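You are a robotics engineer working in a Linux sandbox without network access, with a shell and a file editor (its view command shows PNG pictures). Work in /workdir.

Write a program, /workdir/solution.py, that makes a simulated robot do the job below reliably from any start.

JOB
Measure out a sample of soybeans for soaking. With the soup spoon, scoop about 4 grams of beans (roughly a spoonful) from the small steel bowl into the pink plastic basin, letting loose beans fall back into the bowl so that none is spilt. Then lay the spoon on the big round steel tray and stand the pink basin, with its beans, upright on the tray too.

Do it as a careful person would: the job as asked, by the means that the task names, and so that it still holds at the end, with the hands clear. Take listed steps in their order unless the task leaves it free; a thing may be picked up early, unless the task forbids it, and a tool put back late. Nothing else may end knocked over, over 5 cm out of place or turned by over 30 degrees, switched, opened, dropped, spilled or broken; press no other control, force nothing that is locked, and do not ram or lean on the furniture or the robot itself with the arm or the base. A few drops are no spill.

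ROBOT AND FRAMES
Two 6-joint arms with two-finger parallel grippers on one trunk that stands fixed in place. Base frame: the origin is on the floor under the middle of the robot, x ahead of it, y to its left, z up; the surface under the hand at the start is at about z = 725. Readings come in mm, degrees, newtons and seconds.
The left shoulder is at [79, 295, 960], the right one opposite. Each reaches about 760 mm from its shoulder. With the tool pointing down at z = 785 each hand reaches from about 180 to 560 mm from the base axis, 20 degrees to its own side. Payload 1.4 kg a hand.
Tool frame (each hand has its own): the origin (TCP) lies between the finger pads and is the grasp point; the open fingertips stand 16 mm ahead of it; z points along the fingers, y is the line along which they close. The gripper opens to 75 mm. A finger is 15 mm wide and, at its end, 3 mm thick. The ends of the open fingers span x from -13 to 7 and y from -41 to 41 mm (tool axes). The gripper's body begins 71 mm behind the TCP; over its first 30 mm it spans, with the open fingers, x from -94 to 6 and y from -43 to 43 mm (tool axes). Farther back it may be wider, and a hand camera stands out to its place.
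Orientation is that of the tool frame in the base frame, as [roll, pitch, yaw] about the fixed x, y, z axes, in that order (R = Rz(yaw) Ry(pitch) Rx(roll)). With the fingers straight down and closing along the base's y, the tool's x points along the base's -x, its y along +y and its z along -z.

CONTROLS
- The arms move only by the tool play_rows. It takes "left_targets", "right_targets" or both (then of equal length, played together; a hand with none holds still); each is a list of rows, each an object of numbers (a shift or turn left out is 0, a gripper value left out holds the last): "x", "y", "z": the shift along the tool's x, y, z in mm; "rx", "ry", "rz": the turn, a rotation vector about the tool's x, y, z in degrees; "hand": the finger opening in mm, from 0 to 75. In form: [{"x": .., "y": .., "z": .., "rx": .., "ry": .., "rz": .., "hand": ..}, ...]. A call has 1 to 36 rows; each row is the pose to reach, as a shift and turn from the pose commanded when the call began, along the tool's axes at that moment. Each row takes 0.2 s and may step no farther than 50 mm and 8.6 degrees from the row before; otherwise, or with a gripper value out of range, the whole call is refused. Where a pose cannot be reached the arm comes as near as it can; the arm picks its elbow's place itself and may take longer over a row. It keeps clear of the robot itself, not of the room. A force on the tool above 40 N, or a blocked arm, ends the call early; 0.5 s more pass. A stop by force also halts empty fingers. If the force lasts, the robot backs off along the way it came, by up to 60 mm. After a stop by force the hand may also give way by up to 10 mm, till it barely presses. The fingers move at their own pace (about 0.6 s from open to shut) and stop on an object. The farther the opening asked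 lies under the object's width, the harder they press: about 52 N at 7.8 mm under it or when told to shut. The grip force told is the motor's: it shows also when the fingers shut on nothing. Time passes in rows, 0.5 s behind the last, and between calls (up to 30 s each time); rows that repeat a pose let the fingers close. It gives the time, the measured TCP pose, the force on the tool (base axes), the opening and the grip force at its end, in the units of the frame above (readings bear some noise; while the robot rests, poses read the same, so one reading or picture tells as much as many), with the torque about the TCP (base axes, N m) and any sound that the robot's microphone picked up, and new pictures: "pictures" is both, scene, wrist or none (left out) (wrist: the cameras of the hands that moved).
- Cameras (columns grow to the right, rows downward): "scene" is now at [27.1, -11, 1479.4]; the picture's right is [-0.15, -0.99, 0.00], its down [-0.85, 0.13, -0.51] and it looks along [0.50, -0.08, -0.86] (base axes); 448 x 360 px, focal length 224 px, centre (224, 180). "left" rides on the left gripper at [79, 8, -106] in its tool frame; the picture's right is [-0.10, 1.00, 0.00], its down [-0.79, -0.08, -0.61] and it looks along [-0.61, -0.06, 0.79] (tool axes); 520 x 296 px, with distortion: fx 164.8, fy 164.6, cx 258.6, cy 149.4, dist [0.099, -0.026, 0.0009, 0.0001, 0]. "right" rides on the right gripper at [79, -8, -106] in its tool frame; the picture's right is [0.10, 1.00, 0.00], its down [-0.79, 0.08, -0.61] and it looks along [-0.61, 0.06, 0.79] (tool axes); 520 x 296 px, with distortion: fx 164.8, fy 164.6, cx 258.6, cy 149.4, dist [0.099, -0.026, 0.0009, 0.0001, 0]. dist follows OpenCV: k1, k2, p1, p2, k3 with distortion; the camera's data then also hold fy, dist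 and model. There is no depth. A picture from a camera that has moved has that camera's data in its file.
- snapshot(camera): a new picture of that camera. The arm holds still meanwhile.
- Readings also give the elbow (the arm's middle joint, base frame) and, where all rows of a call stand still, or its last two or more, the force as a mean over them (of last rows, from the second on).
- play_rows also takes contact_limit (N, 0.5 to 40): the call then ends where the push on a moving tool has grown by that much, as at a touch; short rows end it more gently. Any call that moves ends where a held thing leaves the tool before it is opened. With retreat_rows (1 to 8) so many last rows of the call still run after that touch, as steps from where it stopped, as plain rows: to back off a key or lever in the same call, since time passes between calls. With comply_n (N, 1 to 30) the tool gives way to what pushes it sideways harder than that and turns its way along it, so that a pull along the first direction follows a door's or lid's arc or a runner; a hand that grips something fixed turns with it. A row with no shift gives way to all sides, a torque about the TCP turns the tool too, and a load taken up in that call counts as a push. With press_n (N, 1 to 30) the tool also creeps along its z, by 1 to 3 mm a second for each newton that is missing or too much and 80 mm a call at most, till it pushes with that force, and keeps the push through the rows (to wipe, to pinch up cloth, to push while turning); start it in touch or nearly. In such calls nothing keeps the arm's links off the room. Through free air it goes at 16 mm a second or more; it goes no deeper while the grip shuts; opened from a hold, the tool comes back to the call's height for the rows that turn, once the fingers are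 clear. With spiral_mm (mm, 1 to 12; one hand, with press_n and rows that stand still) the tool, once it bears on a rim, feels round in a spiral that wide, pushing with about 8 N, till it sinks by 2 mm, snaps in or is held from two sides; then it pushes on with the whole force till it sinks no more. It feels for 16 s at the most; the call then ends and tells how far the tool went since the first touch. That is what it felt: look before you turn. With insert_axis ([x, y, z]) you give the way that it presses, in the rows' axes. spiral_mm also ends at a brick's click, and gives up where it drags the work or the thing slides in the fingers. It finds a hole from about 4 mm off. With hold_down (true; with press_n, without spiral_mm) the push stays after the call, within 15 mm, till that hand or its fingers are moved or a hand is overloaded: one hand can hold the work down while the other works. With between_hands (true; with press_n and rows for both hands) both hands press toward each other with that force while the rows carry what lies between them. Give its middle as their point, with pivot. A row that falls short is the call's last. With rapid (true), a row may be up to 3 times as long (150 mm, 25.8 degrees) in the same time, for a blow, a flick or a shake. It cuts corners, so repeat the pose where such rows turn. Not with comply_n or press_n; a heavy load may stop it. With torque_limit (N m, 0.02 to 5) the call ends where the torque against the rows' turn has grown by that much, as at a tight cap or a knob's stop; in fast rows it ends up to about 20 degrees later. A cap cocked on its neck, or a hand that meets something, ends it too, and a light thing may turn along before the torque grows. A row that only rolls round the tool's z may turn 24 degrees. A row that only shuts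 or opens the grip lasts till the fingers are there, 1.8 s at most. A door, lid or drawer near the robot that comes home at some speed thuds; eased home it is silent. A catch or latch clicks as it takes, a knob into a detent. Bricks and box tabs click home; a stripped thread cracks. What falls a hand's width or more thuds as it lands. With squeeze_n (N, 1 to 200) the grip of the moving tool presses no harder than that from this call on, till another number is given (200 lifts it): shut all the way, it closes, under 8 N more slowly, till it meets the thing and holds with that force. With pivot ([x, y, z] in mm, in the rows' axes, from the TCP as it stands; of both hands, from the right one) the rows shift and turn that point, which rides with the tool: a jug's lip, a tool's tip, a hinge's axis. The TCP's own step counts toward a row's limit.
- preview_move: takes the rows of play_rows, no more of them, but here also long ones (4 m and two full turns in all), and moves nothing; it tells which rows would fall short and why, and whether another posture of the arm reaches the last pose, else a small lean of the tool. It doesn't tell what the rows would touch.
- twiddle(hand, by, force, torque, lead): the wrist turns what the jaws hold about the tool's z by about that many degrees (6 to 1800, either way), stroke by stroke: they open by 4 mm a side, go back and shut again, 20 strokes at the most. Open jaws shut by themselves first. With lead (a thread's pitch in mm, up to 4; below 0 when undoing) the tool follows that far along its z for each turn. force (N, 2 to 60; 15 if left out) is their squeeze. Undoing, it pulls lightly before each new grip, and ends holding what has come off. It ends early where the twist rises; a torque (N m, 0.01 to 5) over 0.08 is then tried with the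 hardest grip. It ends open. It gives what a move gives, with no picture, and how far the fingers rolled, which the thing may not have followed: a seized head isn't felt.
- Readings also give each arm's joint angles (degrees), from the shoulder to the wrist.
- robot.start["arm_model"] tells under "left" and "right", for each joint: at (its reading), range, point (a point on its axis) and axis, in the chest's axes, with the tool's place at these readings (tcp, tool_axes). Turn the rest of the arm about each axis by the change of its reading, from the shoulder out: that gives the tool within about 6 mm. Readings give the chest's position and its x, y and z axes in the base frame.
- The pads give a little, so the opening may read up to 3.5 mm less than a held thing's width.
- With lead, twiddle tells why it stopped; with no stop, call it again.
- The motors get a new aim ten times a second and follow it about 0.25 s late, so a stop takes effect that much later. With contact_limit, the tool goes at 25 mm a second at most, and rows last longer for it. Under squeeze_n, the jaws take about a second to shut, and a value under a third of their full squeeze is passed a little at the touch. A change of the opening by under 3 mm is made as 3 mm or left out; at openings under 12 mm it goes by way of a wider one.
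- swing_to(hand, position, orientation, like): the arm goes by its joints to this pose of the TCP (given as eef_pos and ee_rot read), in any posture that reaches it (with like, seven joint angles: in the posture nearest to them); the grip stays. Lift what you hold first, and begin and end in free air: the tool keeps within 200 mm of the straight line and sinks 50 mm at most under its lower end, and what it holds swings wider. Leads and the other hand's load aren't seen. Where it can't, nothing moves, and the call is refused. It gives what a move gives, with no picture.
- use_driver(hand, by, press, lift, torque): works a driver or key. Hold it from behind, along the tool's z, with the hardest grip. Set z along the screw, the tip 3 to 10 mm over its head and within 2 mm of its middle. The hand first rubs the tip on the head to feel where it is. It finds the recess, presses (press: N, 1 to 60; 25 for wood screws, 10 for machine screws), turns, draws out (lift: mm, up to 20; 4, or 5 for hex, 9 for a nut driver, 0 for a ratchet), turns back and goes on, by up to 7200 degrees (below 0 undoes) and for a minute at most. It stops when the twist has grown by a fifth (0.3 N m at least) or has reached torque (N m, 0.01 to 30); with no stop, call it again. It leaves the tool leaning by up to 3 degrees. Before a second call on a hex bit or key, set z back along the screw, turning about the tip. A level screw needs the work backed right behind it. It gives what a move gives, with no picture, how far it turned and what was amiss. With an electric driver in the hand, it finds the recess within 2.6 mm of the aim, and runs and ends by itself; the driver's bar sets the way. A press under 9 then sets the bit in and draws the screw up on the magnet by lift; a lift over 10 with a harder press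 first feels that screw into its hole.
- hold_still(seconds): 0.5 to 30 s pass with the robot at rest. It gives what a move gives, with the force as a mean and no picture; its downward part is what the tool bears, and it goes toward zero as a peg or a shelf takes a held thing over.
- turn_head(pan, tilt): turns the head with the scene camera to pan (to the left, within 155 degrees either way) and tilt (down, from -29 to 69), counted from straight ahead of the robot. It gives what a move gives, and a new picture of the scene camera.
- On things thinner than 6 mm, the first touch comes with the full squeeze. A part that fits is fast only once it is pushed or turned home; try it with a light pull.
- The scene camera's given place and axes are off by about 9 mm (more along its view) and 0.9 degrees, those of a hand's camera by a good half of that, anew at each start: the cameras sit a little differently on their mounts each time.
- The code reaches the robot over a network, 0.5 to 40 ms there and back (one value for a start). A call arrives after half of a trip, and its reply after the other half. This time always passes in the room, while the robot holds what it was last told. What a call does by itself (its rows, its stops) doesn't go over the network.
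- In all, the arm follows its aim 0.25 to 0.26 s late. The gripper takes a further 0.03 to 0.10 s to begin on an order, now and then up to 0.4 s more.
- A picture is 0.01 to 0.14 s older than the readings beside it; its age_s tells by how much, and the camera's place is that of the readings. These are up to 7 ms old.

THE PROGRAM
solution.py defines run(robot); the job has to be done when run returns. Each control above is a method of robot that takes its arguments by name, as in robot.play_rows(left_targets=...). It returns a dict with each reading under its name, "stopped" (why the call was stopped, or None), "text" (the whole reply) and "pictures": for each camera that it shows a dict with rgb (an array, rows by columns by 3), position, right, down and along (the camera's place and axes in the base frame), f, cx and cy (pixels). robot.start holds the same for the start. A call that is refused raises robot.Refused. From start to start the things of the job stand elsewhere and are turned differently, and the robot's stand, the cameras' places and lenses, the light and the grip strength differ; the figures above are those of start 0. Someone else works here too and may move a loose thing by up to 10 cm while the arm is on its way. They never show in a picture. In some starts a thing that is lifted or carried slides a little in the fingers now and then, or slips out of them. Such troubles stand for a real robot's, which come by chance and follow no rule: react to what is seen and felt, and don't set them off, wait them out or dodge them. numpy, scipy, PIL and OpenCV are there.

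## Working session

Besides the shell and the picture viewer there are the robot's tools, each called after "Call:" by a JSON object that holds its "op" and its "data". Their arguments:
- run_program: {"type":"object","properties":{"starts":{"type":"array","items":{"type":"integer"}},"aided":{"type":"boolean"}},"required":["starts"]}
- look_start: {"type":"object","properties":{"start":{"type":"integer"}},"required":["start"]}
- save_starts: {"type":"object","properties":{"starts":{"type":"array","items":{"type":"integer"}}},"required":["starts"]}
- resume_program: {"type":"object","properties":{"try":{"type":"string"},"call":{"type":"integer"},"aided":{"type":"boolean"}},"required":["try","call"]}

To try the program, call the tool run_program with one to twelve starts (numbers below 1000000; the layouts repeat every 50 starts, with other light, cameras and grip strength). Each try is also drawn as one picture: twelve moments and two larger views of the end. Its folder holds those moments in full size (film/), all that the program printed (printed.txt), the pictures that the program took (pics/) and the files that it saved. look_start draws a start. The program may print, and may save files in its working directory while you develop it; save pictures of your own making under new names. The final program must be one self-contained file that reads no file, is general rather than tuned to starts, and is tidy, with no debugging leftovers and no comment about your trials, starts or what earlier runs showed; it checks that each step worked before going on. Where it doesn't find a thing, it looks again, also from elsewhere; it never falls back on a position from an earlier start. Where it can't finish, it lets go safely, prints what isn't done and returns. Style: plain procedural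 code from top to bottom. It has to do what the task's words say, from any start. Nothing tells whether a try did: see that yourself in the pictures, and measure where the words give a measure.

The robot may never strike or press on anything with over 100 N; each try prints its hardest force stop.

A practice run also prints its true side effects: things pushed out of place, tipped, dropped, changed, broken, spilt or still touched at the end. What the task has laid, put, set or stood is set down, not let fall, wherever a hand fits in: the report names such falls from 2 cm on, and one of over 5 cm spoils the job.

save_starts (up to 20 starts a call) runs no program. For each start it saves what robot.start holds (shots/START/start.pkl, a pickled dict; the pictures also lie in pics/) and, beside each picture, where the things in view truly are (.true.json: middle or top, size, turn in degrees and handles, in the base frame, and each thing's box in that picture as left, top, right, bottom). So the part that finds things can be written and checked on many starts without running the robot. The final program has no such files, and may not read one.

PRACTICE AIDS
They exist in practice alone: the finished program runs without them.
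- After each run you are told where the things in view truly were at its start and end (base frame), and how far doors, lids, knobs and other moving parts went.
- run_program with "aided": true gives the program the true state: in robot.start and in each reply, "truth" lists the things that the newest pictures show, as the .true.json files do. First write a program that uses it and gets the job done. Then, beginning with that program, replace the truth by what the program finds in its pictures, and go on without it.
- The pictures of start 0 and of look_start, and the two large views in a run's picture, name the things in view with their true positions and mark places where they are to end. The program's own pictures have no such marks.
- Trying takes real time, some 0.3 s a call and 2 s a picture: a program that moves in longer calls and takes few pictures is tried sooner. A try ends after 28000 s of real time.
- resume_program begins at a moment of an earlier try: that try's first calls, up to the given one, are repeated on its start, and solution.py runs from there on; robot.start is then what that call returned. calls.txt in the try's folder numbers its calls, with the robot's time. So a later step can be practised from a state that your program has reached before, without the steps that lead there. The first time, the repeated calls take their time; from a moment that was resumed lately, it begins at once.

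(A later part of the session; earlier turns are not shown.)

View /workdir/dev/m0.png

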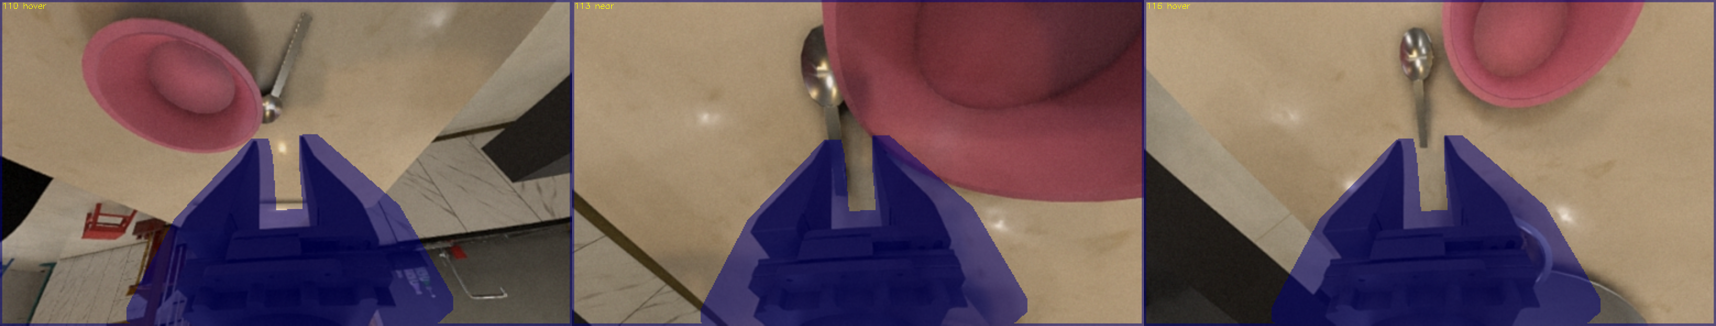

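```bash
cd /workdir && wc -l src/*.py && cat src/main.py
```

```text
  351 src/core.py
   23 src/devtail.py
  732 src/main.py
  301 src/vision.py
 1407 total
# ---------------------------------------------------------------- finding the things

def parking_pose():
    return pose([250, 480, 960], downward(215, 10))


def park():
    """Takes both arms out of the head camera's way."""
    for hand, tool in (("right", pose([230, -450, 1000], downward(150))), ("left", parking_pose())):
        now.reading = now.robot.swing_to(
            hand=hand, position=tool[:3, 3].tolist(), like=list(now.reading[f"{hand}_joint angles"]),
            orientation=Rotation.from_matrix(tool[:3, :3]).as_euler("xyz", degrees=True).tolist())
    now.command = now.aim = parking_pose()


def viewing_pose(point, *rotations):
    """A tool pose from which the hand's camera sees the ground about a point, or None.

    It has one of the given rotations if the arm can do that, else the one with the steepest view.
    """
    point = np.array([point[0], point[1], TABLE + 10])
    others = [downward(outward(point) + turn, tilt, lean) for turn in range(70, 291, 20)
              for tilt in (30, 15, 0, -20, -40) for lean in (0, -15, 15, -30, 30)]
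    for rotation in list(rotations) + sorted(others, key=lambda rotation: (rotation @ ([10, 0, 135] - CAMERA))[2]):
        for distance in (135, 165):
            tool = pose(point - rotation @ [10, 0, distance], rotation)
            if room([tool], 34) > 25:
                return tool
    return None


def search_views(near=None):
    """One picture of the table after another: from the head, turned this way and that, then from the hand.

    The hand begins with the ground around the point near.
    """
    tag("survey")
    for head in (None, (15, 58), (-15, 66), (0, 60)):
        travel(parking_pose())
        if head:
            now.robot.turn_head(pan=head[0], tilt=head[1])
        yield look("scene")
    spots = [] if near is None else [near, *(near + ring(80, 0, 5))]
    spots += [now.places["tray"]] if "tray" in now.places else []
    spots += [SHOULDER + distance * toward(heading) for heading in (-50, -20, 10) for distance in (500, 330)]
    for spot in spots:
        tool = viewing_pose(spot)
        if tool is not None:
            travel(tool)
            yield inspect(list(now.places))[0]


def survey():
    """Finds the tray, the bowl and the basin. A place known from nearer by stands unless the thing has moved."""
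    missing = ["tray", "bowl", "basin"]
    for view in search_views():
        for name in list(missing):
            centre = find_round(view, name)
            if centre is not None:
                missing.remove(name)
                if name not in now.places or flat_distance(centre, now.places[name]) > 55:
                    now.places[name] = centre
        if not missing:
            return
    raise Failed("cannot find the " + " and the ".join(missing))


def approach(name, go):
    """Calls go(), which takes the hand to a round thing, till the thing is seen where it was expected."""
    for _ in range(4):
        expected = now.places[name]
        go()
        tag("at " + name)
        view, found = inspect([name])
        if name not in found:
            raise Interrupted(f"the {name} is not seen")
        if flat_distance(now.places[name], expected) < 35:
            return view
    raise Interrupted(f"the {name} does not stay in place")


# ---------------------------------------------------------------- the spoon

def handle_grip(along, side, tilt):
    """The tool's pose on the spoon's handle, with the fingertips down on the ground."""
    rotation = downward(side, tilt)
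    return pose([along, 0, -(hand_points(11) @ rotation.T)[:, 2].min()], rotation)


def grasp_room(spoon, grip):
    return room([raised(spoon @ grip, height) for height in (-10, 30, 80)], 34, ["table"])


def scooping_grip():
    return handle_grip(-25, 0, 30)


def choose_grip(spoon):
    """The scooping grip where there is room for it, else the grip with the most room."""
    if grasp_room(spoon, scooping_grip()) > 12:
        return scooping_grip()
    grips = [handle_grip(along, side, tilt)
             for tilt in (0, 10, -10, 20, -20) for along in (-10, -30) for side in (0, 180)]
    turned = [spoon @ upright([0, 0], turn, 0) for turn in (-4, 4)]
    return max(grips, key=lambda grip: min(30, *(grasp_room(place, grip) for place in turned)))


def sight_spoon():
    """Looks for the lying spoon from above its supposed place and tells whether it is seen thereabouts."""
    for _ in range(4):
        expected = now.spoon[:3, 3]
        tool = viewing_pose(expected, (now.spoon @ choose_grip(now.spoon))[:3, :3])
        if tool is None:
            break
        tag("hover")
        travel(tool, opening=34)
        now.spoon = spoon_nearby(inspect()[0])
        if now.spoon is None:
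            break
        if flat_distance(now.spoon[:3, 3], expected) < 40:
            return True
    now.spoon = None
    return False


def locate_spoon():
    """Sees the lying spoon from above: at its last known place, or else wherever a search shows it."""
    if now.spoon is not None:
        now.last_known = now.spoon[:3, 3]
        if sight_spoon():
            return
    for view in search_views(now.last_known):
        for near in [None] if now.last_known is None else [now.last_known, None]:
            now.spoon = find_spoon(view, near)
            if now.spoon is not None and sight_spoon():
                return
    raise Failed("cannot find the spoon")


def on_open_table(spoon):
    """Whether a spoon at this pose lies before the arm and no nearer to the table's edge than the tray does."""
    points = apply(spoon, skin("spoon"))
    return points[:, 0].min() > now.places["tray"][0] - 150 and points[:, 1].max() < SHOULDER[1] + 150


def plan_slide():
    """How to slide the lying spoon into the open with the shut fingertips, in its dish or else on its handle.

    Gives the least room on the way, the tool's pose in the spoon's frame and the shift.
    """
    points, parts = apply(now.spoon, skin("spoon")), np.linspace(0.2, 1, 5)
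    least = min(clearance(points, ["table"]) - 2, 3)
    goals = []
    for shift in np.concatenate([ring(distance, 0) for distance in (60, 100, 140)]):
        goal = shifted(now.spoon, shift)
        if on_open_table(goal) and clearance([points + part * shift for part in parts], ["table"]) > least:
            goals.append((grasp_room(goal, choose_grip(goal)) - 5, shift))
    hands = []
    for turn, tilt, lean in product(range(60, 301, 15), (0, 20, -20, 40, -40), (0, 15, -15, 30, -30)):
        rotation = downward(outward(now.spoon[:3, 3]) + turn, tilt, lean)
        for point, enough in ((DISH, 25), ([-50, 0, 8], 15)):
            tool = pose(apply(now.spoon, point) - rotation @ FINGERTIP, rotation)
            way = [raised(tool, -8), raised(tool, 20), along_fingers(tool, -45), along_fingers(tool, -80)]
            hands.append((min(room(way, 0, ["table"]), enough) - 0.05 * (abs(tilt) + abs(lean)), tool))
    best_room, best = -1000, (None, None)
    for hand_room, tool in sorted(hands, key=lambda hand: -hand[0])[:30]:
        for goal_room, shift in goals:
            if min(hand_room, goal_room) > best_room:
                way = [shifted(tool, part * shift) for part in parts] + [raised(shifted(tool, shift), 70)]
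                # Fingers that point the way they go may stub on the ground.
                pushing = max(tool[:3, 2] @ toward(bearing(shift)), 0)
                least = min(hand_room, goal_room, room(way, 0, ["table"])) - 20 * pushing
                if least > best_room:
                    best_room, best = least, (np.linalg.inv(now.spoon) @ tool, shift)
    dbg("SLIDE", f"{best_room:.1f}", best[1], None if best[0] is None else apply(best[0], FINGERTIP))
    return best_room, *best


def slide_spoon(touch, shift):
    """Sets the shut fingertips on the lying spoon and slides it over the table."""
    tag("slide")
    tool = now.spoon @ touch
    travel(along_fingers(tool, -80), opening=0)
    spoon = spoon_nearby(inspect()[0])
    if spoon is not None:
        offset = apply(spoon @ touch, FINGERTIP) - apply(tool, FINGERTIP)
        now.spoon, tool = spoon, shifted(tool, offset)
        if np.linalg.norm(offset) > 30 or not reachable([tool]):
            return
    glide([along_fingers(tool, -45)])
    touch_down(tool)
    move_by(shift, step=10)
    now.spoon, now.misses = shifted(now.spoon, shift), 0
    rise(80)


def draw_out(spoon):
    """Draws the held spoon sideways from a pose where it lies under the rim of the bowl or the basin."""
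    points = apply(spoon, skin("spoon"))
    for name in ("bowl", "basin"):
        centre = now.places[name]
        nearest = points[np.argmin(flat_distance(points, centre))]
        overlap = RADII[name][0] + 8 - flat_distance(nearest, centre)
        if overlap > 0:
            dbg("DRAW", name, overlap)
            move_by(overlap * toward(bearing(nearest - centre)) + [0, 0, 16], step=8)


def pick_spoon():
    """One try at picking the spoon up. It leaves the hand empty if the spoon lies otherwise than thought.

    Where the spoon is hard to get at, the try only slides it to a better place.
    """
    locate_spoon()
    grip = choose_grip(now.spoon)
    dbg("GRIP", grip[:3, 3], bearing(grip[:3, 0]), grasp_room(now.spoon, grip))
    now.misses += 1
    if grasp_room(now.spoon, grip) < 10 or now.misses > 2:
        slide_room, touch, shift = plan_slide()
        if slide_room > np.clip(grasp_room(now.spoon, grip), -3, 5):
            slide_spoon(touch, shift)
            return
    if grasp_room(now.spoon, grip) < 0:
        raise Interrupted("there is no room to take the spoon")
    tag("near")
    travel(raised(now.spoon @ grip, 80))
    glide([raised(now.spoon @ grip, 24)])
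    spoon = confirm_spoon(inspect()[0])
    if spoon is None or grasp_room(spoon, grip) < min(grasp_room(now.spoon, grip), 10) - 8:
        rise(70)
        return
    now.spoon = spoon
    tag("grasp")
    touch_down(spoon @ grip)
    if not 7 < set_fingers(0) < 15:
        set_fingers(34)
        rise(90)
        return
    now.held, now.grip, now.spoon, now.misses = "spoon", grip, None, 0
    draw_out(spoon)
    rise(90)
    tag("lifted")
    inspect()


def laying_grip():
    """The grip on the held spoon, less the part of a swing that the ground undoes as the spoon is laid down."""
    tilt = bearing([-now.grip[2, 2], now.grip[0, 2]])
    return swung(now.grip, min(33 - tilt, 0))


def put_spoon(spot):
    """Lays the spoon down at a pose and lets go."""
    tag("lay")
    travel(raised(spot @ laying_grip(), 80))
    touch_down(spot @ laying_grip())
    now.spoon = spot
    let_go(30)
    rise(80)


def turning_spot():
    """A free place among the things where the held spoon can be laid down and then taken with the scooping grip."""
    here = now.aim @ np.linalg.inv(now.grip)
    spots = [upright((x, y), heading) for x in range(240, 620, 25) for y in range(0, 440, 25)
             for heading in range(0, 360, 15)]
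    spots.sort(key=lambda spot: flat_distance(spot[:3, 3], here[:3, 3]) + 0.3 * turn_between(spot, here))
    shape, laying, scooping = skin("spoon"), laying_grip(), scooping_grip()
    for margin in (30, 16):
        for spot in spots:
            if (on_open_table(spot) and clearance(apply(spot, shape), ["table"]) > margin
                    and grasp_room(spot, laying) > margin - 6
                    and all(grasp_room(spot @ upright([0, 0], turn, 0), scooping) > margin for turn in (-12, 12))):
                return spot
    raise Interrupted("there is no free place to turn the spoon")


def take_spoon():
    """Gets the spoon into the scooping grip, laying it down and taking it anew where it cannot be taken so."""
    for _ in range(14):
        if not now.held:
            pick_spoon()
        elif turn_between(now.grip, scooping_grip()) < 18 and -52 < now.grip[0, 3] < -8:
            return
        else:
            put_spoon(turning_spot())
            dbg("SPOT", now.spoon[:3, 3], bearing(now.spoon[:3, 0]))
    raise Failed("the spoon cannot be taken for scooping")


# ---------------------------------------------------------------- the beans

def spoon_over(centre, turn, lean, ahead, height, pitch):
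    """The tool's pose with the spoon's tip ahead of and above centre, its heading turned from straight outward."""
    heading = outward(centre) + turn
    rotation = rz(heading) @ rx(lean) @ ry(pitch)
    return pose(centre + [0, 0, height] + ahead * toward(heading) - rotation @ TIP, rotation) @ now.grip


def scooping_stroke(depth):
    """Tool poses from above the bowl through the beans at a depth and up again, leant as little as the reach allows."""
    stroke = [(35, 85, 15), (-22, 56, 55), (-10, 38 - depth, 55), (16, 36 - depth, 46), (29, 40 - depth, 33),
              (31, 57 - depth, 25), (24, 66, 22)]
    centre = now.places["bowl"]
    for lean in range(0, -45, -5):
        for turn in range(64, 150, 3):
            if all(room([spoon_over(centre + shift * toward(outward(centre)), turn + spare, lean, *step)
                         for step in stroke], 11, ["bowl"]) > 10 for shift, spare in ((10, -3), (10, 3), (-10, -3))):
                dbg("STROKE", turn, lean, depth)
                return [spoon_over(centre, turn, lean, *step) for step in stroke]
    raise Interrupted("the bowl is out of reach")


def tipping_way(name):
    """The smoothest way from above the bowl or the basin to tip the spoon over its middle, as steeply as the arm can.

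    Gives rows of pitch, turn, lean and the six joint angles.
    """
    routes, costs = [[]], np.zeros(1)
    for pitch in range(20, 121, 10):
        ahead = np.interp(pitch, (20, 55), (30, 0))
        height = HEIGHT[name] + np.interp(pitch, (20, 55, 90, 120), (32, -2, -2, 10))
        longer = []
        for turn in range(60, 181, 5):
            for lean in range(0, -45, -10):
                tool = spoon_over(now.places[name], turn, lean, ahead, height, pitch)
                if room([tool], 11) > 9:
                    row = np.array([pitch, turn, lean, *joints_for(tool)])
                    steps = np.array([np.sum((route[-1] - row)[3:] ** 2) if route else 3 * lean ** 2
                                      for route in routes])
                    best = np.argmin(costs + steps)
                    if pitch == 20 or steps[best] < 40 ** 2:
                        longer.append((costs[best] + steps[best] + lean ** 2, routes[best] + [row]))
        if not longer:
            break
        costs, routes = np.array([cost for cost, _ in longer]), [route for _, route in longer]
    way = np.array(routes[np.argmin(costs)])
    dbg("WAY", name, way[:, :3].astype(int).tolist() if len(way) else None)
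    if len(way) < 8:
        raise Interrupted(f"the spoon cannot be tipped over the {name}")
    return way


def carry_to(tool):
    """Moves the spoon gently, without tipping it."""
    glide([tool], step=16, turn=4)
< truncated lines 353-383 >
...owl"], turn, sideways, 13, HEIGHT["bowl"] + 13, pitch)
        if room([tool], 11) > 5:
            glide([tool], step=12)
            return


def unload():
    """Tips loose beans in the held spoon back into the bowl."""
    if now.loaded:
        now.loaded = False
        hold_over("bowl")
        tip("bowl")


def counting_pose(side_first):
    """A tool pose beside the basin from which the hand's camera sees all its floor past the spoon."""
    centre = now.places["basin"]
    here = outward(centre)
    options = []
    for turn in range(50, 181, 5):
        for lean in (0, -10, -20):
            for side in (-1, 1):
                rotation = rz(here + turn) @ rx(lean) @ ry(20)
                spoon = pose(centre - rotation @ [45, 100 * side, -80], rotation)
                tool = spoon @ now.grip
                slant = flat_distance(apply(tool, CAMERA), centre)
                if slant < 150 and room([tool], 11) > 12 and clearance(apply(spoon, skin("spoon"))) > 12:
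                    cost = turn_between(tool, now.aim) - lean + max(0, slant - 115) + 100 * (side != side_first)
                    options.append((cost, tool))
    if not options:
        raise Interrupted("the basin's floor cannot be seen")
    return min(options, key=lambda option: option[0])[1]


def count_beans():
    """Notes the number of beans in the basin and gives the number that are still in the spoon."""
    for side in (-1, -1, 1):
        view = approach("basin", lambda: carry_to(counting_pose(side)))
        count = beans_in_basin(view)
        dbg("COUNT", count, f"{beans_in_spoon(view):.1f}")
        if count is not None:
            now.count = count
            return beans_in_spoon(view)
    raise Interrupted("the basin's floor is hidden")


def measure_out():
    """Spoons beans into the basin till the count is right. A spoonful that would be too much goes back into the bowl.

    Beans cling to the spoon after a deep scoop, so it takes a few at a time and suits its depth to the last yield.
    """
    take_spoon()
    travel(counting_pose(-1))
    clinging, depth = count_beans(), 0.0
    for attempt in range(20):
        missing = BEANS_WANTED - now.count
        under, over = (0.9, 1.5) if attempt < 13 else (1.9, 2.2)
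        if missing < under:
            break
        take_spoon()
        scoop(depth)
        load = hold_over("bowl")
        taken = load - clinging
        depth = np.clip(depth + np.clip(min(missing, 3.5) - taken, -4, 3), -12, 15)
        if taken > 0.6 and load - clinging / 2 < missing + over:
            hold_over("basin")
            tip("basin")
            clinging = count_beans()
        elif taken > 0.6:
            tip("bowl")
            clinging = hold_over("bowl")
        else:
            now.loaded, clinging = False, min(load, clinging)
    dbg("FINAL", now.count)


# ---------------------------------------------------------------- the tray

def basin_spots(spoon):
    """The best places on the tray for the basin beside a spoon at this pose, and the most room that it has there."""
    tray = now.places["tray"]
    spots = tray + np.concatenate([ring(radius, 0, 18) for radius in (0, 20, 40, 60, 75)])
    off_centre, fingers = flat_distance(spots, tray), spots - 75 * toward(outward(tray))
    gaps = [flat_distance(points[:, None], apply(spoon, skin("spoon"))).min(1) for points in (spots, fingers)]
    rooms = np.minimum.reduce([gaps[0] - BASIN_FLOOR - 10, gaps[1] - 15, 100 - off_centre,
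                               135 - flat_distance(fingers, tray), 680 - flat_distance(spots, SHOULDER)])
    best = [k for k in np.argsort(0.05 * off_centre - np.minimum(rooms, 35)) if rooms[k] >= min(rooms.max(), 14)]
    return spots[best], rooms.max()


def spoon_spot():
    """A pose for the held spoon on the tray, with the most room for the hand, the spoon and the basin."""
    tray, grip, best, best_room = now.places["tray"], laying_grip(), None, -10
    for lean in (0, -10, -20):
        for centre in tray + np.concatenate([ring(radius, 0, 18) for radius in (50, 70, 90)]):
            for turn in range(60, 301, 12):
                spot = pose([*centre[:2], TRAY_FLOOR], rz(outward(centre) + turn) @ rx(lean))
                least = min(25 + 0.6 * lean, grasp_room(spot, grip) + 5)
                if least > best_room:
                    least = min(least, clearance(apply(spot, skin("spoon")), ["table"]), basin_spots(spot)[1])
                if least > best_room:
                    best, best_room = spot, least
    dbg("TRAYSPOT", None if best is None else np.r_[best[:3, 3] - tray, bearing(best[:3, 0])], best_room)
    if best is None:
        raise Interrupted("the tray is out of reach")
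    return best


def spoon_on_tray():
    return now.spoon is not None and flat_distance(apply(now.spoon, skin("spoon")), now.places["tray"]).max() < 165


def lay_spoon():
    """Lays the spoon on the tray."""
    for _ in range(8):
        if spoon_on_tray():
            return
        if now.held:
            approach("tray", lambda: travel(raised(spoon_spot() @ laying_grip(), 80)))
            put_spoon(spoon_spot())
            locate_spoon()
        else:
            pick_spoon()
    raise Failed("the spoon does not stay on the tray")


def wall_grip(side, tilt):
    """The tool's pose astride the basin's wall where it crosses the basin's x axis."""
    height = HEIGHT["basin"] - 17
    return pose([BASIN_FLOOR - 3 + height * np.tan(np.radians(BASIN_SLOPE)), 0, height],
                downward(90 * side, tilt, side * BASIN_SLOPE))


def sag():
    """How much lower the loaded hand may be than it reads, judged by the height at which its camera saw the basin."""
    return max(now.places["basin"][2] - TABLE, 0) + 7


def basin_route(start, grip, height, margin):
    """Poses of the basin at a height from start to above a free place on the tray, around the bowl; or None."""
    first, near = outward(start[:3, 3]), flat_distance(start[:3, 3], SHOULDER)
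    others = ["table", "tray", "basin"]
    for goal in basin_spots(now.spoon)[0]:
        turn, farther = outward(goal) - first, flat_distance(goal, SHOULDER) - near
        end = upright(goal, bearing(start[:3, 0]) + turn) @ grip
        if room([raised(end, -4), along_fingers(end, -45), along_fingers(end, -85)], 34, others) < margin:
            continue
        for swerve in sorted(range(-260, 261, 20), key=abs):
            route = []
            for part in np.linspace(0, 1, 25):
                distance = near + part * farther + swerve * min(1, 5 * part, 5 - 5 * part)
                route.append(upright(SHOULDER + distance * toward(first + part * turn),
                                     bearing(start[:3, 0]) + part * turn, TABLE + height))
            if (clearance([apply(place, skin("basin")) for place in route[2:]], others) > margin + 10
                    and room([place @ grip for place in route], 20, others) > margin
                    and reachable([raised(place, sag()) @ grip for place in route])):
                return [raised(place, sag()) for place in route]
    return None


def plan_basin():
    """The basin's pose with its x axis toward the place to pinch, and the grip, for which there is room all the way."""
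    centre = now.places["basin"]
    options = [(turn, side, tilt) for turn in range(-90, 91, 15) for side in (1, -1) for tilt in (0, 15, -15)]
    options.sort(key=lambda option: abs(option[0]) + 3 * abs(option[2]))
    for height, margin, count in ((47, 20, 14), (97, 20, 40), (97, 6, len(options))):
        for turn, side, tilt in options[:count]:
            start, grip = upright(centre, outward(centre) + 180 + turn, centre[2]), wall_grip(side, tilt)
            tools = [along_fingers(start @ grip, distance) for distance in (8, -45, -80)]
            if room(tools, 44, ["table", "basin"]) > margin and basin_route(start, grip, height, 12):
                dbg("PINCH", turn, side, tilt, margin)
                return start, grip
    raise Interrupted("there is no room to take the basin")


def pick_basin():
    """One try at lifting the basin by its wall. It leaves the hand empty if the basin is not where it was thought."""
    approach("basin", lambda: travel(along_fingers(np.matmul(*plan_basin()), -80), opening=44))
    start, grip = plan_basin()
    travel(along_fingers(start @ grip, -80))
    tag("near basin")
    glide([along_fingers(start @ grip, -46)])
    stayed = "basin" in inspect()[1] and flat_distance(now.places["basin"], start[:3, 3]) < 35
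    start[:3, 3] = now.places["basin"]
    way = [along_fingers(start @ grip, distance) for distance in (-66, 0)]
    glide([along_fingers(now.aim, -20)])
    if not stayed or room(way, 44, ["table", "basin"]) < 0:
        return
    tag("pinch")
    glide(way, step=10)
    set_fingers(0)
    now.held, now.grip = "basin", grip
    glide([raised(now.aim, 45)], step=8)
    tag("basin lifted")
    inspect()


def under_basin():
    """An upright pose at the level of the held basin's lowest point, and the tool's pose in it."""
    basin = now.aim @ np.linalg.inv(now.grip)
    place = upright(basin[:3, 3], bearing(basin[:3, 0]), apply(basin, skin("basin"))[:, 2].min())
    return place, np.linalg.inv(place) @ now.aim


def carry_basin():
    """Takes the held basin to above its place on the tray, looking on the way how it hangs in the fingers."""
    ways = ((47, 12), (47, 6), (97, 12), (97, 0))
    route = next(filter(None, (basin_route(*under_basin(), *way) for way in ways)), None)
    if route is None:
        put_basin(under_basin()[0][:3, 3])
        return
    dbg("ROUTE", [p[:3, 3].round().tolist() for p in route[::6]])
    on_tray = route[-1][:3, 3] - now.places["tray"]
    for part in np.array_split(route, 3):
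        tag("carry")
        glide([place @ under_basin()[1] for place in part], step=22)
        inspect()
    put_basin(now.places["tray"] + on_tray)


def put_basin(centre):
    """Stands the held basin down at a place under the hand, level if the arm can, and draws the fingers out."""
    place, grip = under_basin()
    spot = upright(centre, bearing(place[:3, 0]), TRAY_FLOOR)
    if room([raised(spot @ now.grip, height) for height in (35, -10)], 20, ["table", "tray"]) > 4:
        grip = now.grip
    tag("stand")
    glide([raised(spot @ grip, sag() + 35)], step=10)
    touch_down(raised(spot @ grip, sag()))
    now.places["basin"] = spot[:3, 3]
    let_go(34)
    glide([along_fingers(now.aim, -50), along_fingers(now.aim, -85)], step=12)
    tag("stood")
    inspect()


def basin_on_tray():
    return now.held != "basin" and flat_distance(now.places["basin"], now.places["tray"]) < 105


def stand_basin():
    """Carries the basin to the tray and stands it beside the spoon."""
    for _ in range(10):
        if basin_on_tray():
            return
        if now.held:
            carry_basin()
        else:
            pick_basin()
    raise Failed("the basin does not get onto the tray")


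def recount():
    """Counts the beans in the basin once more with the empty hand, where its camera gets a clear view."""
    tool = viewing_pose(now.places["basin"])
    if tool is not None:
        tag("recount")
        travel(tool, opening=60)
        view, found = inspect(["basin"])
        count = beans_in_basin(view) if found else None
        dbg("RECOUNT", count, now.count)
        if count is not None:
            now.count = count


def check_tray():
    """Sees that the spoon and the filled basin are on the tray, puts back what is not and takes the hand away."""
    for _ in range(3):
        if not now.held:
            locate_spoon()
        lay_spoon()
        stand_basin()
        recount()
        survey()
        if basin_on_tray():
            return
    raise Failed("the basin does not stay on the tray")


# ---------------------------------------------------------------- the job

def begin(robot):
    now.robot, now.reading = robot, robot.start
    now.command = now.aim = read_tool()  # the tool's pose as commanded and as wanted
    now.places = {}  # the middle of each round thing's foot
    now.spoon = None  # the spoon's pose where it lies
    now.last_known = None  # the point where the spoon last lay or left the hand
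    now.misses = 0  # the number of tries at picking it up where it lies
    now.held = now.grip = None  # the name of what is held and the tool's pose in that thing's frame
    now.loaded = False  # whether there are loose beans in the spoon
    now.count = 0  # the number of beans in the basin


def recover(reason):
    """Gets the hand clear after an interruption, finds out what it still holds and looks for the rest."""
    dbg("RECOVER", reason)
    tag("recover")
    if now.held == "spoon":
        now.last_known = now.aim[:3, 3]
    if now.held and ("left the tool" in reason or (now.held == "spoon" and read_opening() < 7)):
        let_go(34)
    if now.held == "basin" and find_grip(look("left")) is None:
        let_go(34)
    if now.held == "spoon" and "not seen in the fingers" in reason:
        now.grip = swung(scooping_grip(), 45)
    if now.held != "basin":
        rise(max(TABLE + 130 - now.aim[2, 3], 30))
        unload()
        if not (now.held and "in the fingers" in reason):
            survey()


def give_up():
    """Sets down what the hand holds and takes the hand away."""
    for attempt in range(3):
        try:
            if now.held and attempt == 2:
                touch_down(raised(now.aim, TABLE + 45 - now.aim[2, 3]))
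                let_go(34)
            elif now.held == "spoon":
                unload()
                put_spoon(turning_spot())
            elif now.held == "basin":
                put_basin(under_basin()[0][:3, 3])
            rise(60)
            return
        except (Interrupted, now.robot.Refused) as reason:
            print(f"While letting go: {reason}.")
    let_go(34)


def run(robot):
    begin(robot)
    steps = [("finding the things", survey), ("measuring out the beans", measure_out),
             ("laying the spoon on the tray", lay_spoon), ("standing the basin on the tray", stand_basin),
             ("checking the tray", check_tray)]
    trouble, interruptions = None, 0
    try:
        park()
        while steps:
            try:
                if trouble:
                    recover(trouble)
                    trouble = None
                steps[0][1]()
                steps.pop(0)
            except (Interrupted, robot.Refused) as reason:
                trouble, interruptions = str(reason), interruptions + 1
                if interruptions > 20:
                    raise Failed(trouble)
    except (Failed, robot.Refused) as reason:
        give_up()
        print(f"Not done: {', '.join(what for what, _ in steps)} ({reason}).")
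        return
    verdict = "Done" if abs(now.count - BEANS_WANTED) < 2.1 else "Not done, the amount is off"
    print(f"{verdict}: the basin holds about {now.count * BEAN_MASS:.1f} g and stands on the tray with the spoon.")
```

```bash
cd /workdir && cat src/core.py
```

```text
"""Spoons about 4 g of soybeans from the bowl into the basin, then puts the spoon and the basin on the tray.

The left arm does the work. The head's camera finds the things, the hand's camera places them exactly and counts
the beans, and whatever is taken up or set down is lowered till the arm feels the ground.
"""
from functools import lru_cache
from itertools import product
from types import SimpleNamespace

import cv2
import numpy as np
from scipy import ndimage
from scipy.spatial.transform import Rotation

# Lengths are in mm and angles in degrees. A pose is a 4 x 4 matrix.
TABLE = 725.0
TRAY_FLOOR = TABLE + 4

# The round things: the rim's height and the radii of its clear edges, the outer one first.
HEIGHT = {"bowl": 60.0, "basin": 51.0, "tray": 19.0}
RADII = {"bowl": (68.0, 60.0), "basin": (77.0,), "tray": (171.0,)}
BASIN_FLOOR, BASIN_SLOPE = 49.0, 22.0

# The spoon's frame lies under its middle, x toward the dish and z up.
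TIP = np.array([67.5, 0.0, 13.0])
DISH = np.array([41.5, 0.0, 0.0])

# A bean's mass in grams and the area that it covers.
BEAN_MASS, BEAN_AREA = 0.54, 56.0
BEANS_WANTED = 4 / BEAN_MASS

# The left arm: its shoulder, its joints' ranges less a margin and their lag by friction, and in the tool's frame
# its wrist, its camera and the end of its shut fingers.
SHOULDER = np.array([60.0, 300.0, 960.0])
LOWEST = np.array([-145, -85, 28, -86, 10, -116.0])
HIGHEST = np.array([170, 115, 172, 86, 170, 116.0])
LAG = np.array([0.2, 0.65, 0.5, 0.3, 0.25, 0.25])
WRIST = np.array([-44.0, 0.0, -166.5])
CAMERA = np.array([79.0, 8.0, -106.0])
FINGERTIP = np.array([-2.0, 0.0, 16.0])

# What is known about the robot and the things; begin() sets it up.
now = SimpleNamespace()


class Failed(Exception):
    """The job cannot go on."""


class Interrupted(Exception):
    """A step has to begin again: the arm met something, lost what it held or does not see what it expected."""


# ---------------------------------------------------------------- geometry

def rx(angle):
    c, s = np.cos(np.radians(angle)), np.sin(np.radians(angle))
    return np.array([[1, 0, 0], [0, c, -s], [0, s, c]])


def ry(angle):
    c, s = np.cos(np.radians(angle)), np.sin(np.radians(angle))
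    return np.array([[c, 0, s], [0, 1, 0], [-s, 0, c]])


def rz(angle):
    c, s = np.cos(np.radians(angle)), np.sin(np.radians(angle))
    return np.array([[c, -s, 0], [s, c, 0], [0, 0, 1]])


def pose(position, rotation):
    result = np.eye(4)
    result[:3, :3], result[:3, 3] = rotation, position
    return result


def upright(position, heading, z=TABLE):
    return pose([position[0], position[1], z], rz(heading))


def shifted(place, shift):
    return pose(place[:3, 3] + shift, place[:3, :3])


def raised(place, height):
    return shifted(place, [0, 0, height])


def along_fingers(tool, distance):
    return tool @ pose([0, 0, distance], np.eye(3))


def apply(place, points):
    return np.asarray(points) @ place[:3, :3].T + place[:3, 3]


def toward(heading):
    return rz(heading)[:, 0]


def bearing(vector):
    return np.degrees(np.arctan2(vector[1], vector[0]))


def outward(point):
    """The heading from the left shoulder to a point."""
    return bearing(point - SHOULDER)


def flat_distance(a, b):
    return np.hypot(a[..., 0] - b[..., 0], a[..., 1] - b[..., 1])


def turn_between(a, b):
    return np.degrees(np.arccos(np.clip((np.sum(a[:3, :3] * b[:3, :3]) - 1) / 2, -1, 1)))


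def downward(heading, tilt=0.0, lean=0.0):
    """Fingers down with the camera's side toward heading, tilted that way and leant sideways."""
    return rz(heading) @ rx(lean) @ ry(-tilt) @ np.diag([1.0, -1.0, -1.0])


def between(a, b, step, turn):
    """Poses along the straight way from a to b, without a."""
    vector = Rotation.from_matrix(a[:3, :3].T @ b[:3, :3]).as_rotvec()
    count = int(np.ceil(max(np.linalg.norm(b[:3, 3] - a[:3, 3]) / step, turn_between(a, b) / turn, 1)))
    return [pose(a[:3, 3] + (b[:3, 3] - a[:3, 3]) * part,
                 a[:3, :3] @ Rotation.from_rotvec(vector * part).as_matrix())
            for part in np.arange(1, count + 1) / count]


def ring(radius, z, count=24, stretch=1.0, phase=0.0):
    """Points of a level circle, or of an ellipse stretched along x."""
    angles = np.arange(count) * 2 * np.pi / count + phase
    return np.c_[stretch * radius * np.cos(angles), radius * np.sin(angles), np.full(count, z)]


def dish_ring(grow=0.0, count=24, phase=0.0):
    """The rim of the spoon's dish, in the spoon's frame."""
    return ring(19.8 + grow, 13, count, (26 + grow) / (19.8 + grow), phase) + DISH


def hinge_of(grip):
    """The point of the held thing that lies between the fingers."""
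    return np.array([grip[0, 3], 0, 12]) if now.held == "spoon" else grip[:3, 3]


def swung(grip, pitch, roll=0):
    """The grip after the held thing has swung between the fingers; with a positive pitch the spoon's dish sinks."""
    hinge, turn = hinge_of(grip), ry(-pitch) @ rx(roll)
    return pose(hinge - turn @ hinge, turn) @ grip


def skin(name):
    """Points on the outside of a thing, in its own frame."""
    if name == "spoon":
        return np.concatenate([dish_ring(0, 8), [DISH, (0, 0, 10), (-35, 0, 10), (-67.5, 0, 10)]])
    return np.concatenate([ring(RADII[name][0], HEIGHT[name]), ring(RADII[name][0] - 25, 0)])


# ---------------------------------------------------------------- the left arm

def tool_at(joints):
    swing, shoulder, elbow, wrist, side, roll = joints
    point = ([20, 0, 0] + 264 * ry(shoulder)[:, 2] + 252.2 * ry(shoulder + elbow - 13.77)[:, 2]
             + 74 * ry(shoulder + elbow + wrist)[:, 2])
    rotation = rz(-swing) @ ry(shoulder + elbow + wrist) @ rx(90 - side) @ rz(-roll)
    return pose(SHOULDER + rz(-swing) @ point - rotation @ WRIST, rotation)


def joints_for(tool):
    """The joint angles that put the tool there, or None."""
    centre = apply(tool, WRIST) - SHOULDER
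    swing = -bearing(centre)
    axes, centre = rz(swing) @ tool[:3, :3], rz(swing) @ centre
    pitch = np.degrees(np.arctan2(axes[0, 2], axes[2, 2])) % 360
    out, _, up = centre - [20, 0, 0] - 74 * ry(pitch)[:, 2]
    cosine = (out ** 2 + up ** 2 - 264 ** 2 - 252.2 ** 2) / (2 * 264 * 252.2)
    if abs(cosine) > 1:
        return None
    shoulder = bearing([up, out]) - bearing([264 + 252.2 * cosine, 252.2 * np.sqrt(1 - cosine ** 2)])
    elbow = np.degrees(np.arccos(cosine)) + 13.77
    joints = np.array([swing, shoulder, elbow, pitch - shoulder - elbow,
                       np.degrees(np.arccos(np.clip(-axes[1, 2], -1, 1))), bearing(ry(pitch)[:, 0] @ axes)])
    return joints if (joints > LOWEST).all() and (joints < HIGHEST).all() else None


def reachable(tools):
    """Whether the arm can take these poses with its wrist clear of the table."""
    return all(apply(tool, WRIST)[2] > TABLE + 110 and joints_for(tool) is not None for tool in tools)


@lru_cache(maxsize=None)
def hand_points(opening):
    """Points on the skin of the fingers, the gripper, the wrist and the camera, in the tool's frame."""
    points = []
    for z, back, thick in ((16, -10, 3), (0, -26, 8), (-18, -48, 15), (-35, -72, 24), (-52, -96, 32), (-85, -96, 32)):
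        for x in np.linspace(back, 6, 2 + int(-back / 25)):
            points += [(x, side * (opening / 2 + out), z) for side in (-1, 1) for out in (0, thick)]
    for angle in range(0, 360, 45):
        points += [[-44, 0, z] + 45 * toward(angle) for z in (-120, -170, -215)]
        points += [[90, 8, -120] + 22 * turn @ toward(angle) for turn in (np.eye(3), rx(90))]
    return np.array(points + [(20, 8, -120), (50, 8, -120)], float)


def clearance(points, ignore=()):
    """How near the points come to the round things, the table and the robot's base plate."""
    points = np.reshape(points, (-1, 3))
    gaps = [np.maximum(points[:, 0] - 166, points[:, 2] - 850)]
    if "table" not in ignore:
        gaps.append(points[:, 2] - TABLE)
    for name, centre in now.places.items():
        if name not in ignore and name != now.held:
            out = flat_distance(points, centre) - RADII[name][0]
            out = np.abs(out + 10) - 10 if name == "tray" else out
            up = points[:, 2] - TABLE - HEIGHT[name]
            gaps.append(np.where((out > 0) & (up > 0), np.hypot(out, up), np.maximum(out, up)))
    return np.min(gaps)


def room(tools, opening, ignore=()):
    """The hand's least clearance at these poses; very negative where one is out of reach."""
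    if not reachable(tools):
        return -1000.0
    return clearance([apply(tool, hand_points(opening)) for tool in tools], ignore)


# ---------------------------------------------------------------- moving

def read_tool():
    reading = now.reading
    return pose(reading["left_eef_pos"], Rotation.from_euler("xyz", reading["left_ee_rot"], degrees=True).as_matrix())


def read_joints():
    return np.delete(now.reading["left_joint angles"], 2)


def read_opening():
    return round(now.reading["left_grip_width"])


def play(commands, opening=None):
    """Sends poses as rows. After an early end the arm's command is taken to be where it stands."""
    for first in range(0, len(commands), 36):
        rows = []
        for command in commands[first:first + 36]:
            change = np.linalg.inv(now.command) @ command
            numbers = [*change[:3, 3], *Rotation.from_matrix(change[:3, :3]).as_rotvec(degrees=True)]
            rows.append(dict(zip(("x", "y", "z", "rx", "ry", "rz"), map(float, numbers))))
            if opening is not None:
                rows[-1]["hand"] = float(opening)
        now.reading = now.robot.play_rows(left_targets=rows)
        now.command = command
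        if now.reading["stopped"]:
            now.command = now.aim = read_tool()
            raise Interrupted(now.reading["stopped"])


def follow(way, opening=None):
    """Runs through a list of joint angles, leading each joint by its lag."""
    commands, last, lead = [], read_joints(), np.zeros(6)
    for joints in way:
        lead = np.where(np.abs(joints - last) > 0.05, np.sign(joints - last) * LAG, lead)
        commands += between(commands[-1] if commands else now.command, tool_at(joints + lead), 48, 8.4)
        last = joints
    now.aim = tool_at(way[-1])
    play(commands, opening)
    dbg("   want", now.aim[:3, 3], "off", read_tool()[:3, 3] - now.aim[:3, 3])


def joint_way(stops, step=38.0, turn=7.0):
    """Evenly spaced joint angles through a list of postures, without the first."""
    way = []
    for start, goal in zip(stops, stops[1:]):
        tools = [tool_at(joints) for joints in np.linspace(start, goal, 9)]
        count = 8 * max(max(np.linalg.norm(a[:3, 3] - b[:3, 3]) / step, turn_between(a, b) / turn)
                        for a, b in zip(tools, tools[1:]))
        way += list(np.linspace(start, goal, int(count) + 2)[1:])
    return way


def glide(tools, step=20.0, turn=4.0):
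    """Moves the tool in straight lines through the given poses."""
    way = [joints_for(tool) for a, b in zip([now.aim] + tools, tools) for tool in between(a, b, step, turn)]
    if way[-1] is None:
        raise Interrupted("a pose is out of reach")
    follow([joints for joints in way if joints is not None])


def move_by(shift, step=20.0):
    """Moves the tool straight by a shift, as far as the arm reaches."""
    tools = [shifted(now.aim, part) for part in np.linspace(np.zeros(3), shift, 6)[1:]]
    tools = [tool for tool in tools if reachable([tool])]
    if tools:
        glide(tools[-1:], step)


def rise(height):
    move_by([0, 0, height])


def travel(goal, opening=None):
    """Moves the tool to a pose through free air, in an arc as high as the things on the way ask for."""
    start, end = read_joints(), joints_for(goal)
    if end is None:
        raise Interrupted("a pose is out of reach")
    points = hand_points(max(read_opening(), opening or 0))
    if now.held:
        points = np.concatenate([points, apply(np.linalg.inv(now.grip), skin(now.held))])
    ends = [apply(tool_at(joints), points) for joints in (start, end)]
    spare = [clearance(skin_at_end) - 4 for skin_at_end in ends]
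    options = []
    for lift in (0, 5, 10, 16, 24, 34):
        up = np.array([0, -lift, 0, 0, 0, 0])
        way = joint_way([start, start + up, end + up, end] if lift else [start, end])
        worst = 0
        for joints in way:
            here = apply(tool_at(joints), points)
            away = [np.linalg.norm(here - skin_at_end, axis=1).mean() for skin_at_end in ends]
            worst = min(worst, clearance(here) - min(35, *(gap + 0.2 * far for gap, far in zip(spare, away))))
        options.append((worst, way))
        if worst == 0:
            break
    follow(max(options, key=lambda option: option[0])[1], opening)


def touch_down(tool):
    """Lowers the tool to a pose, and on till it or what it holds bears lightly on the ground."""
    glide([raised(tool, 20)], step=10)
    trailing = np.clip(read_tool()[2, 3] - now.aim[2, 3], 0, 4)
    for depth in range(-6, 44, 7):
        glide([raised(tool, -depth)], step=4)
        held_up = read_tool()[2, 3] - now.aim[2, 3] - trailing
        if held_up > 11:
            rise(held_up - 6)
        if held_up > 4:
            return
    raise Interrupted("the hand finds no ground")


def set_fingers(opening):
    play([now.command] * 3, opening)
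    return now.reading["left_grip_width"]


def let_go(opening):
    now.held, now.loaded = None, False
    set_fingers(opening)
```

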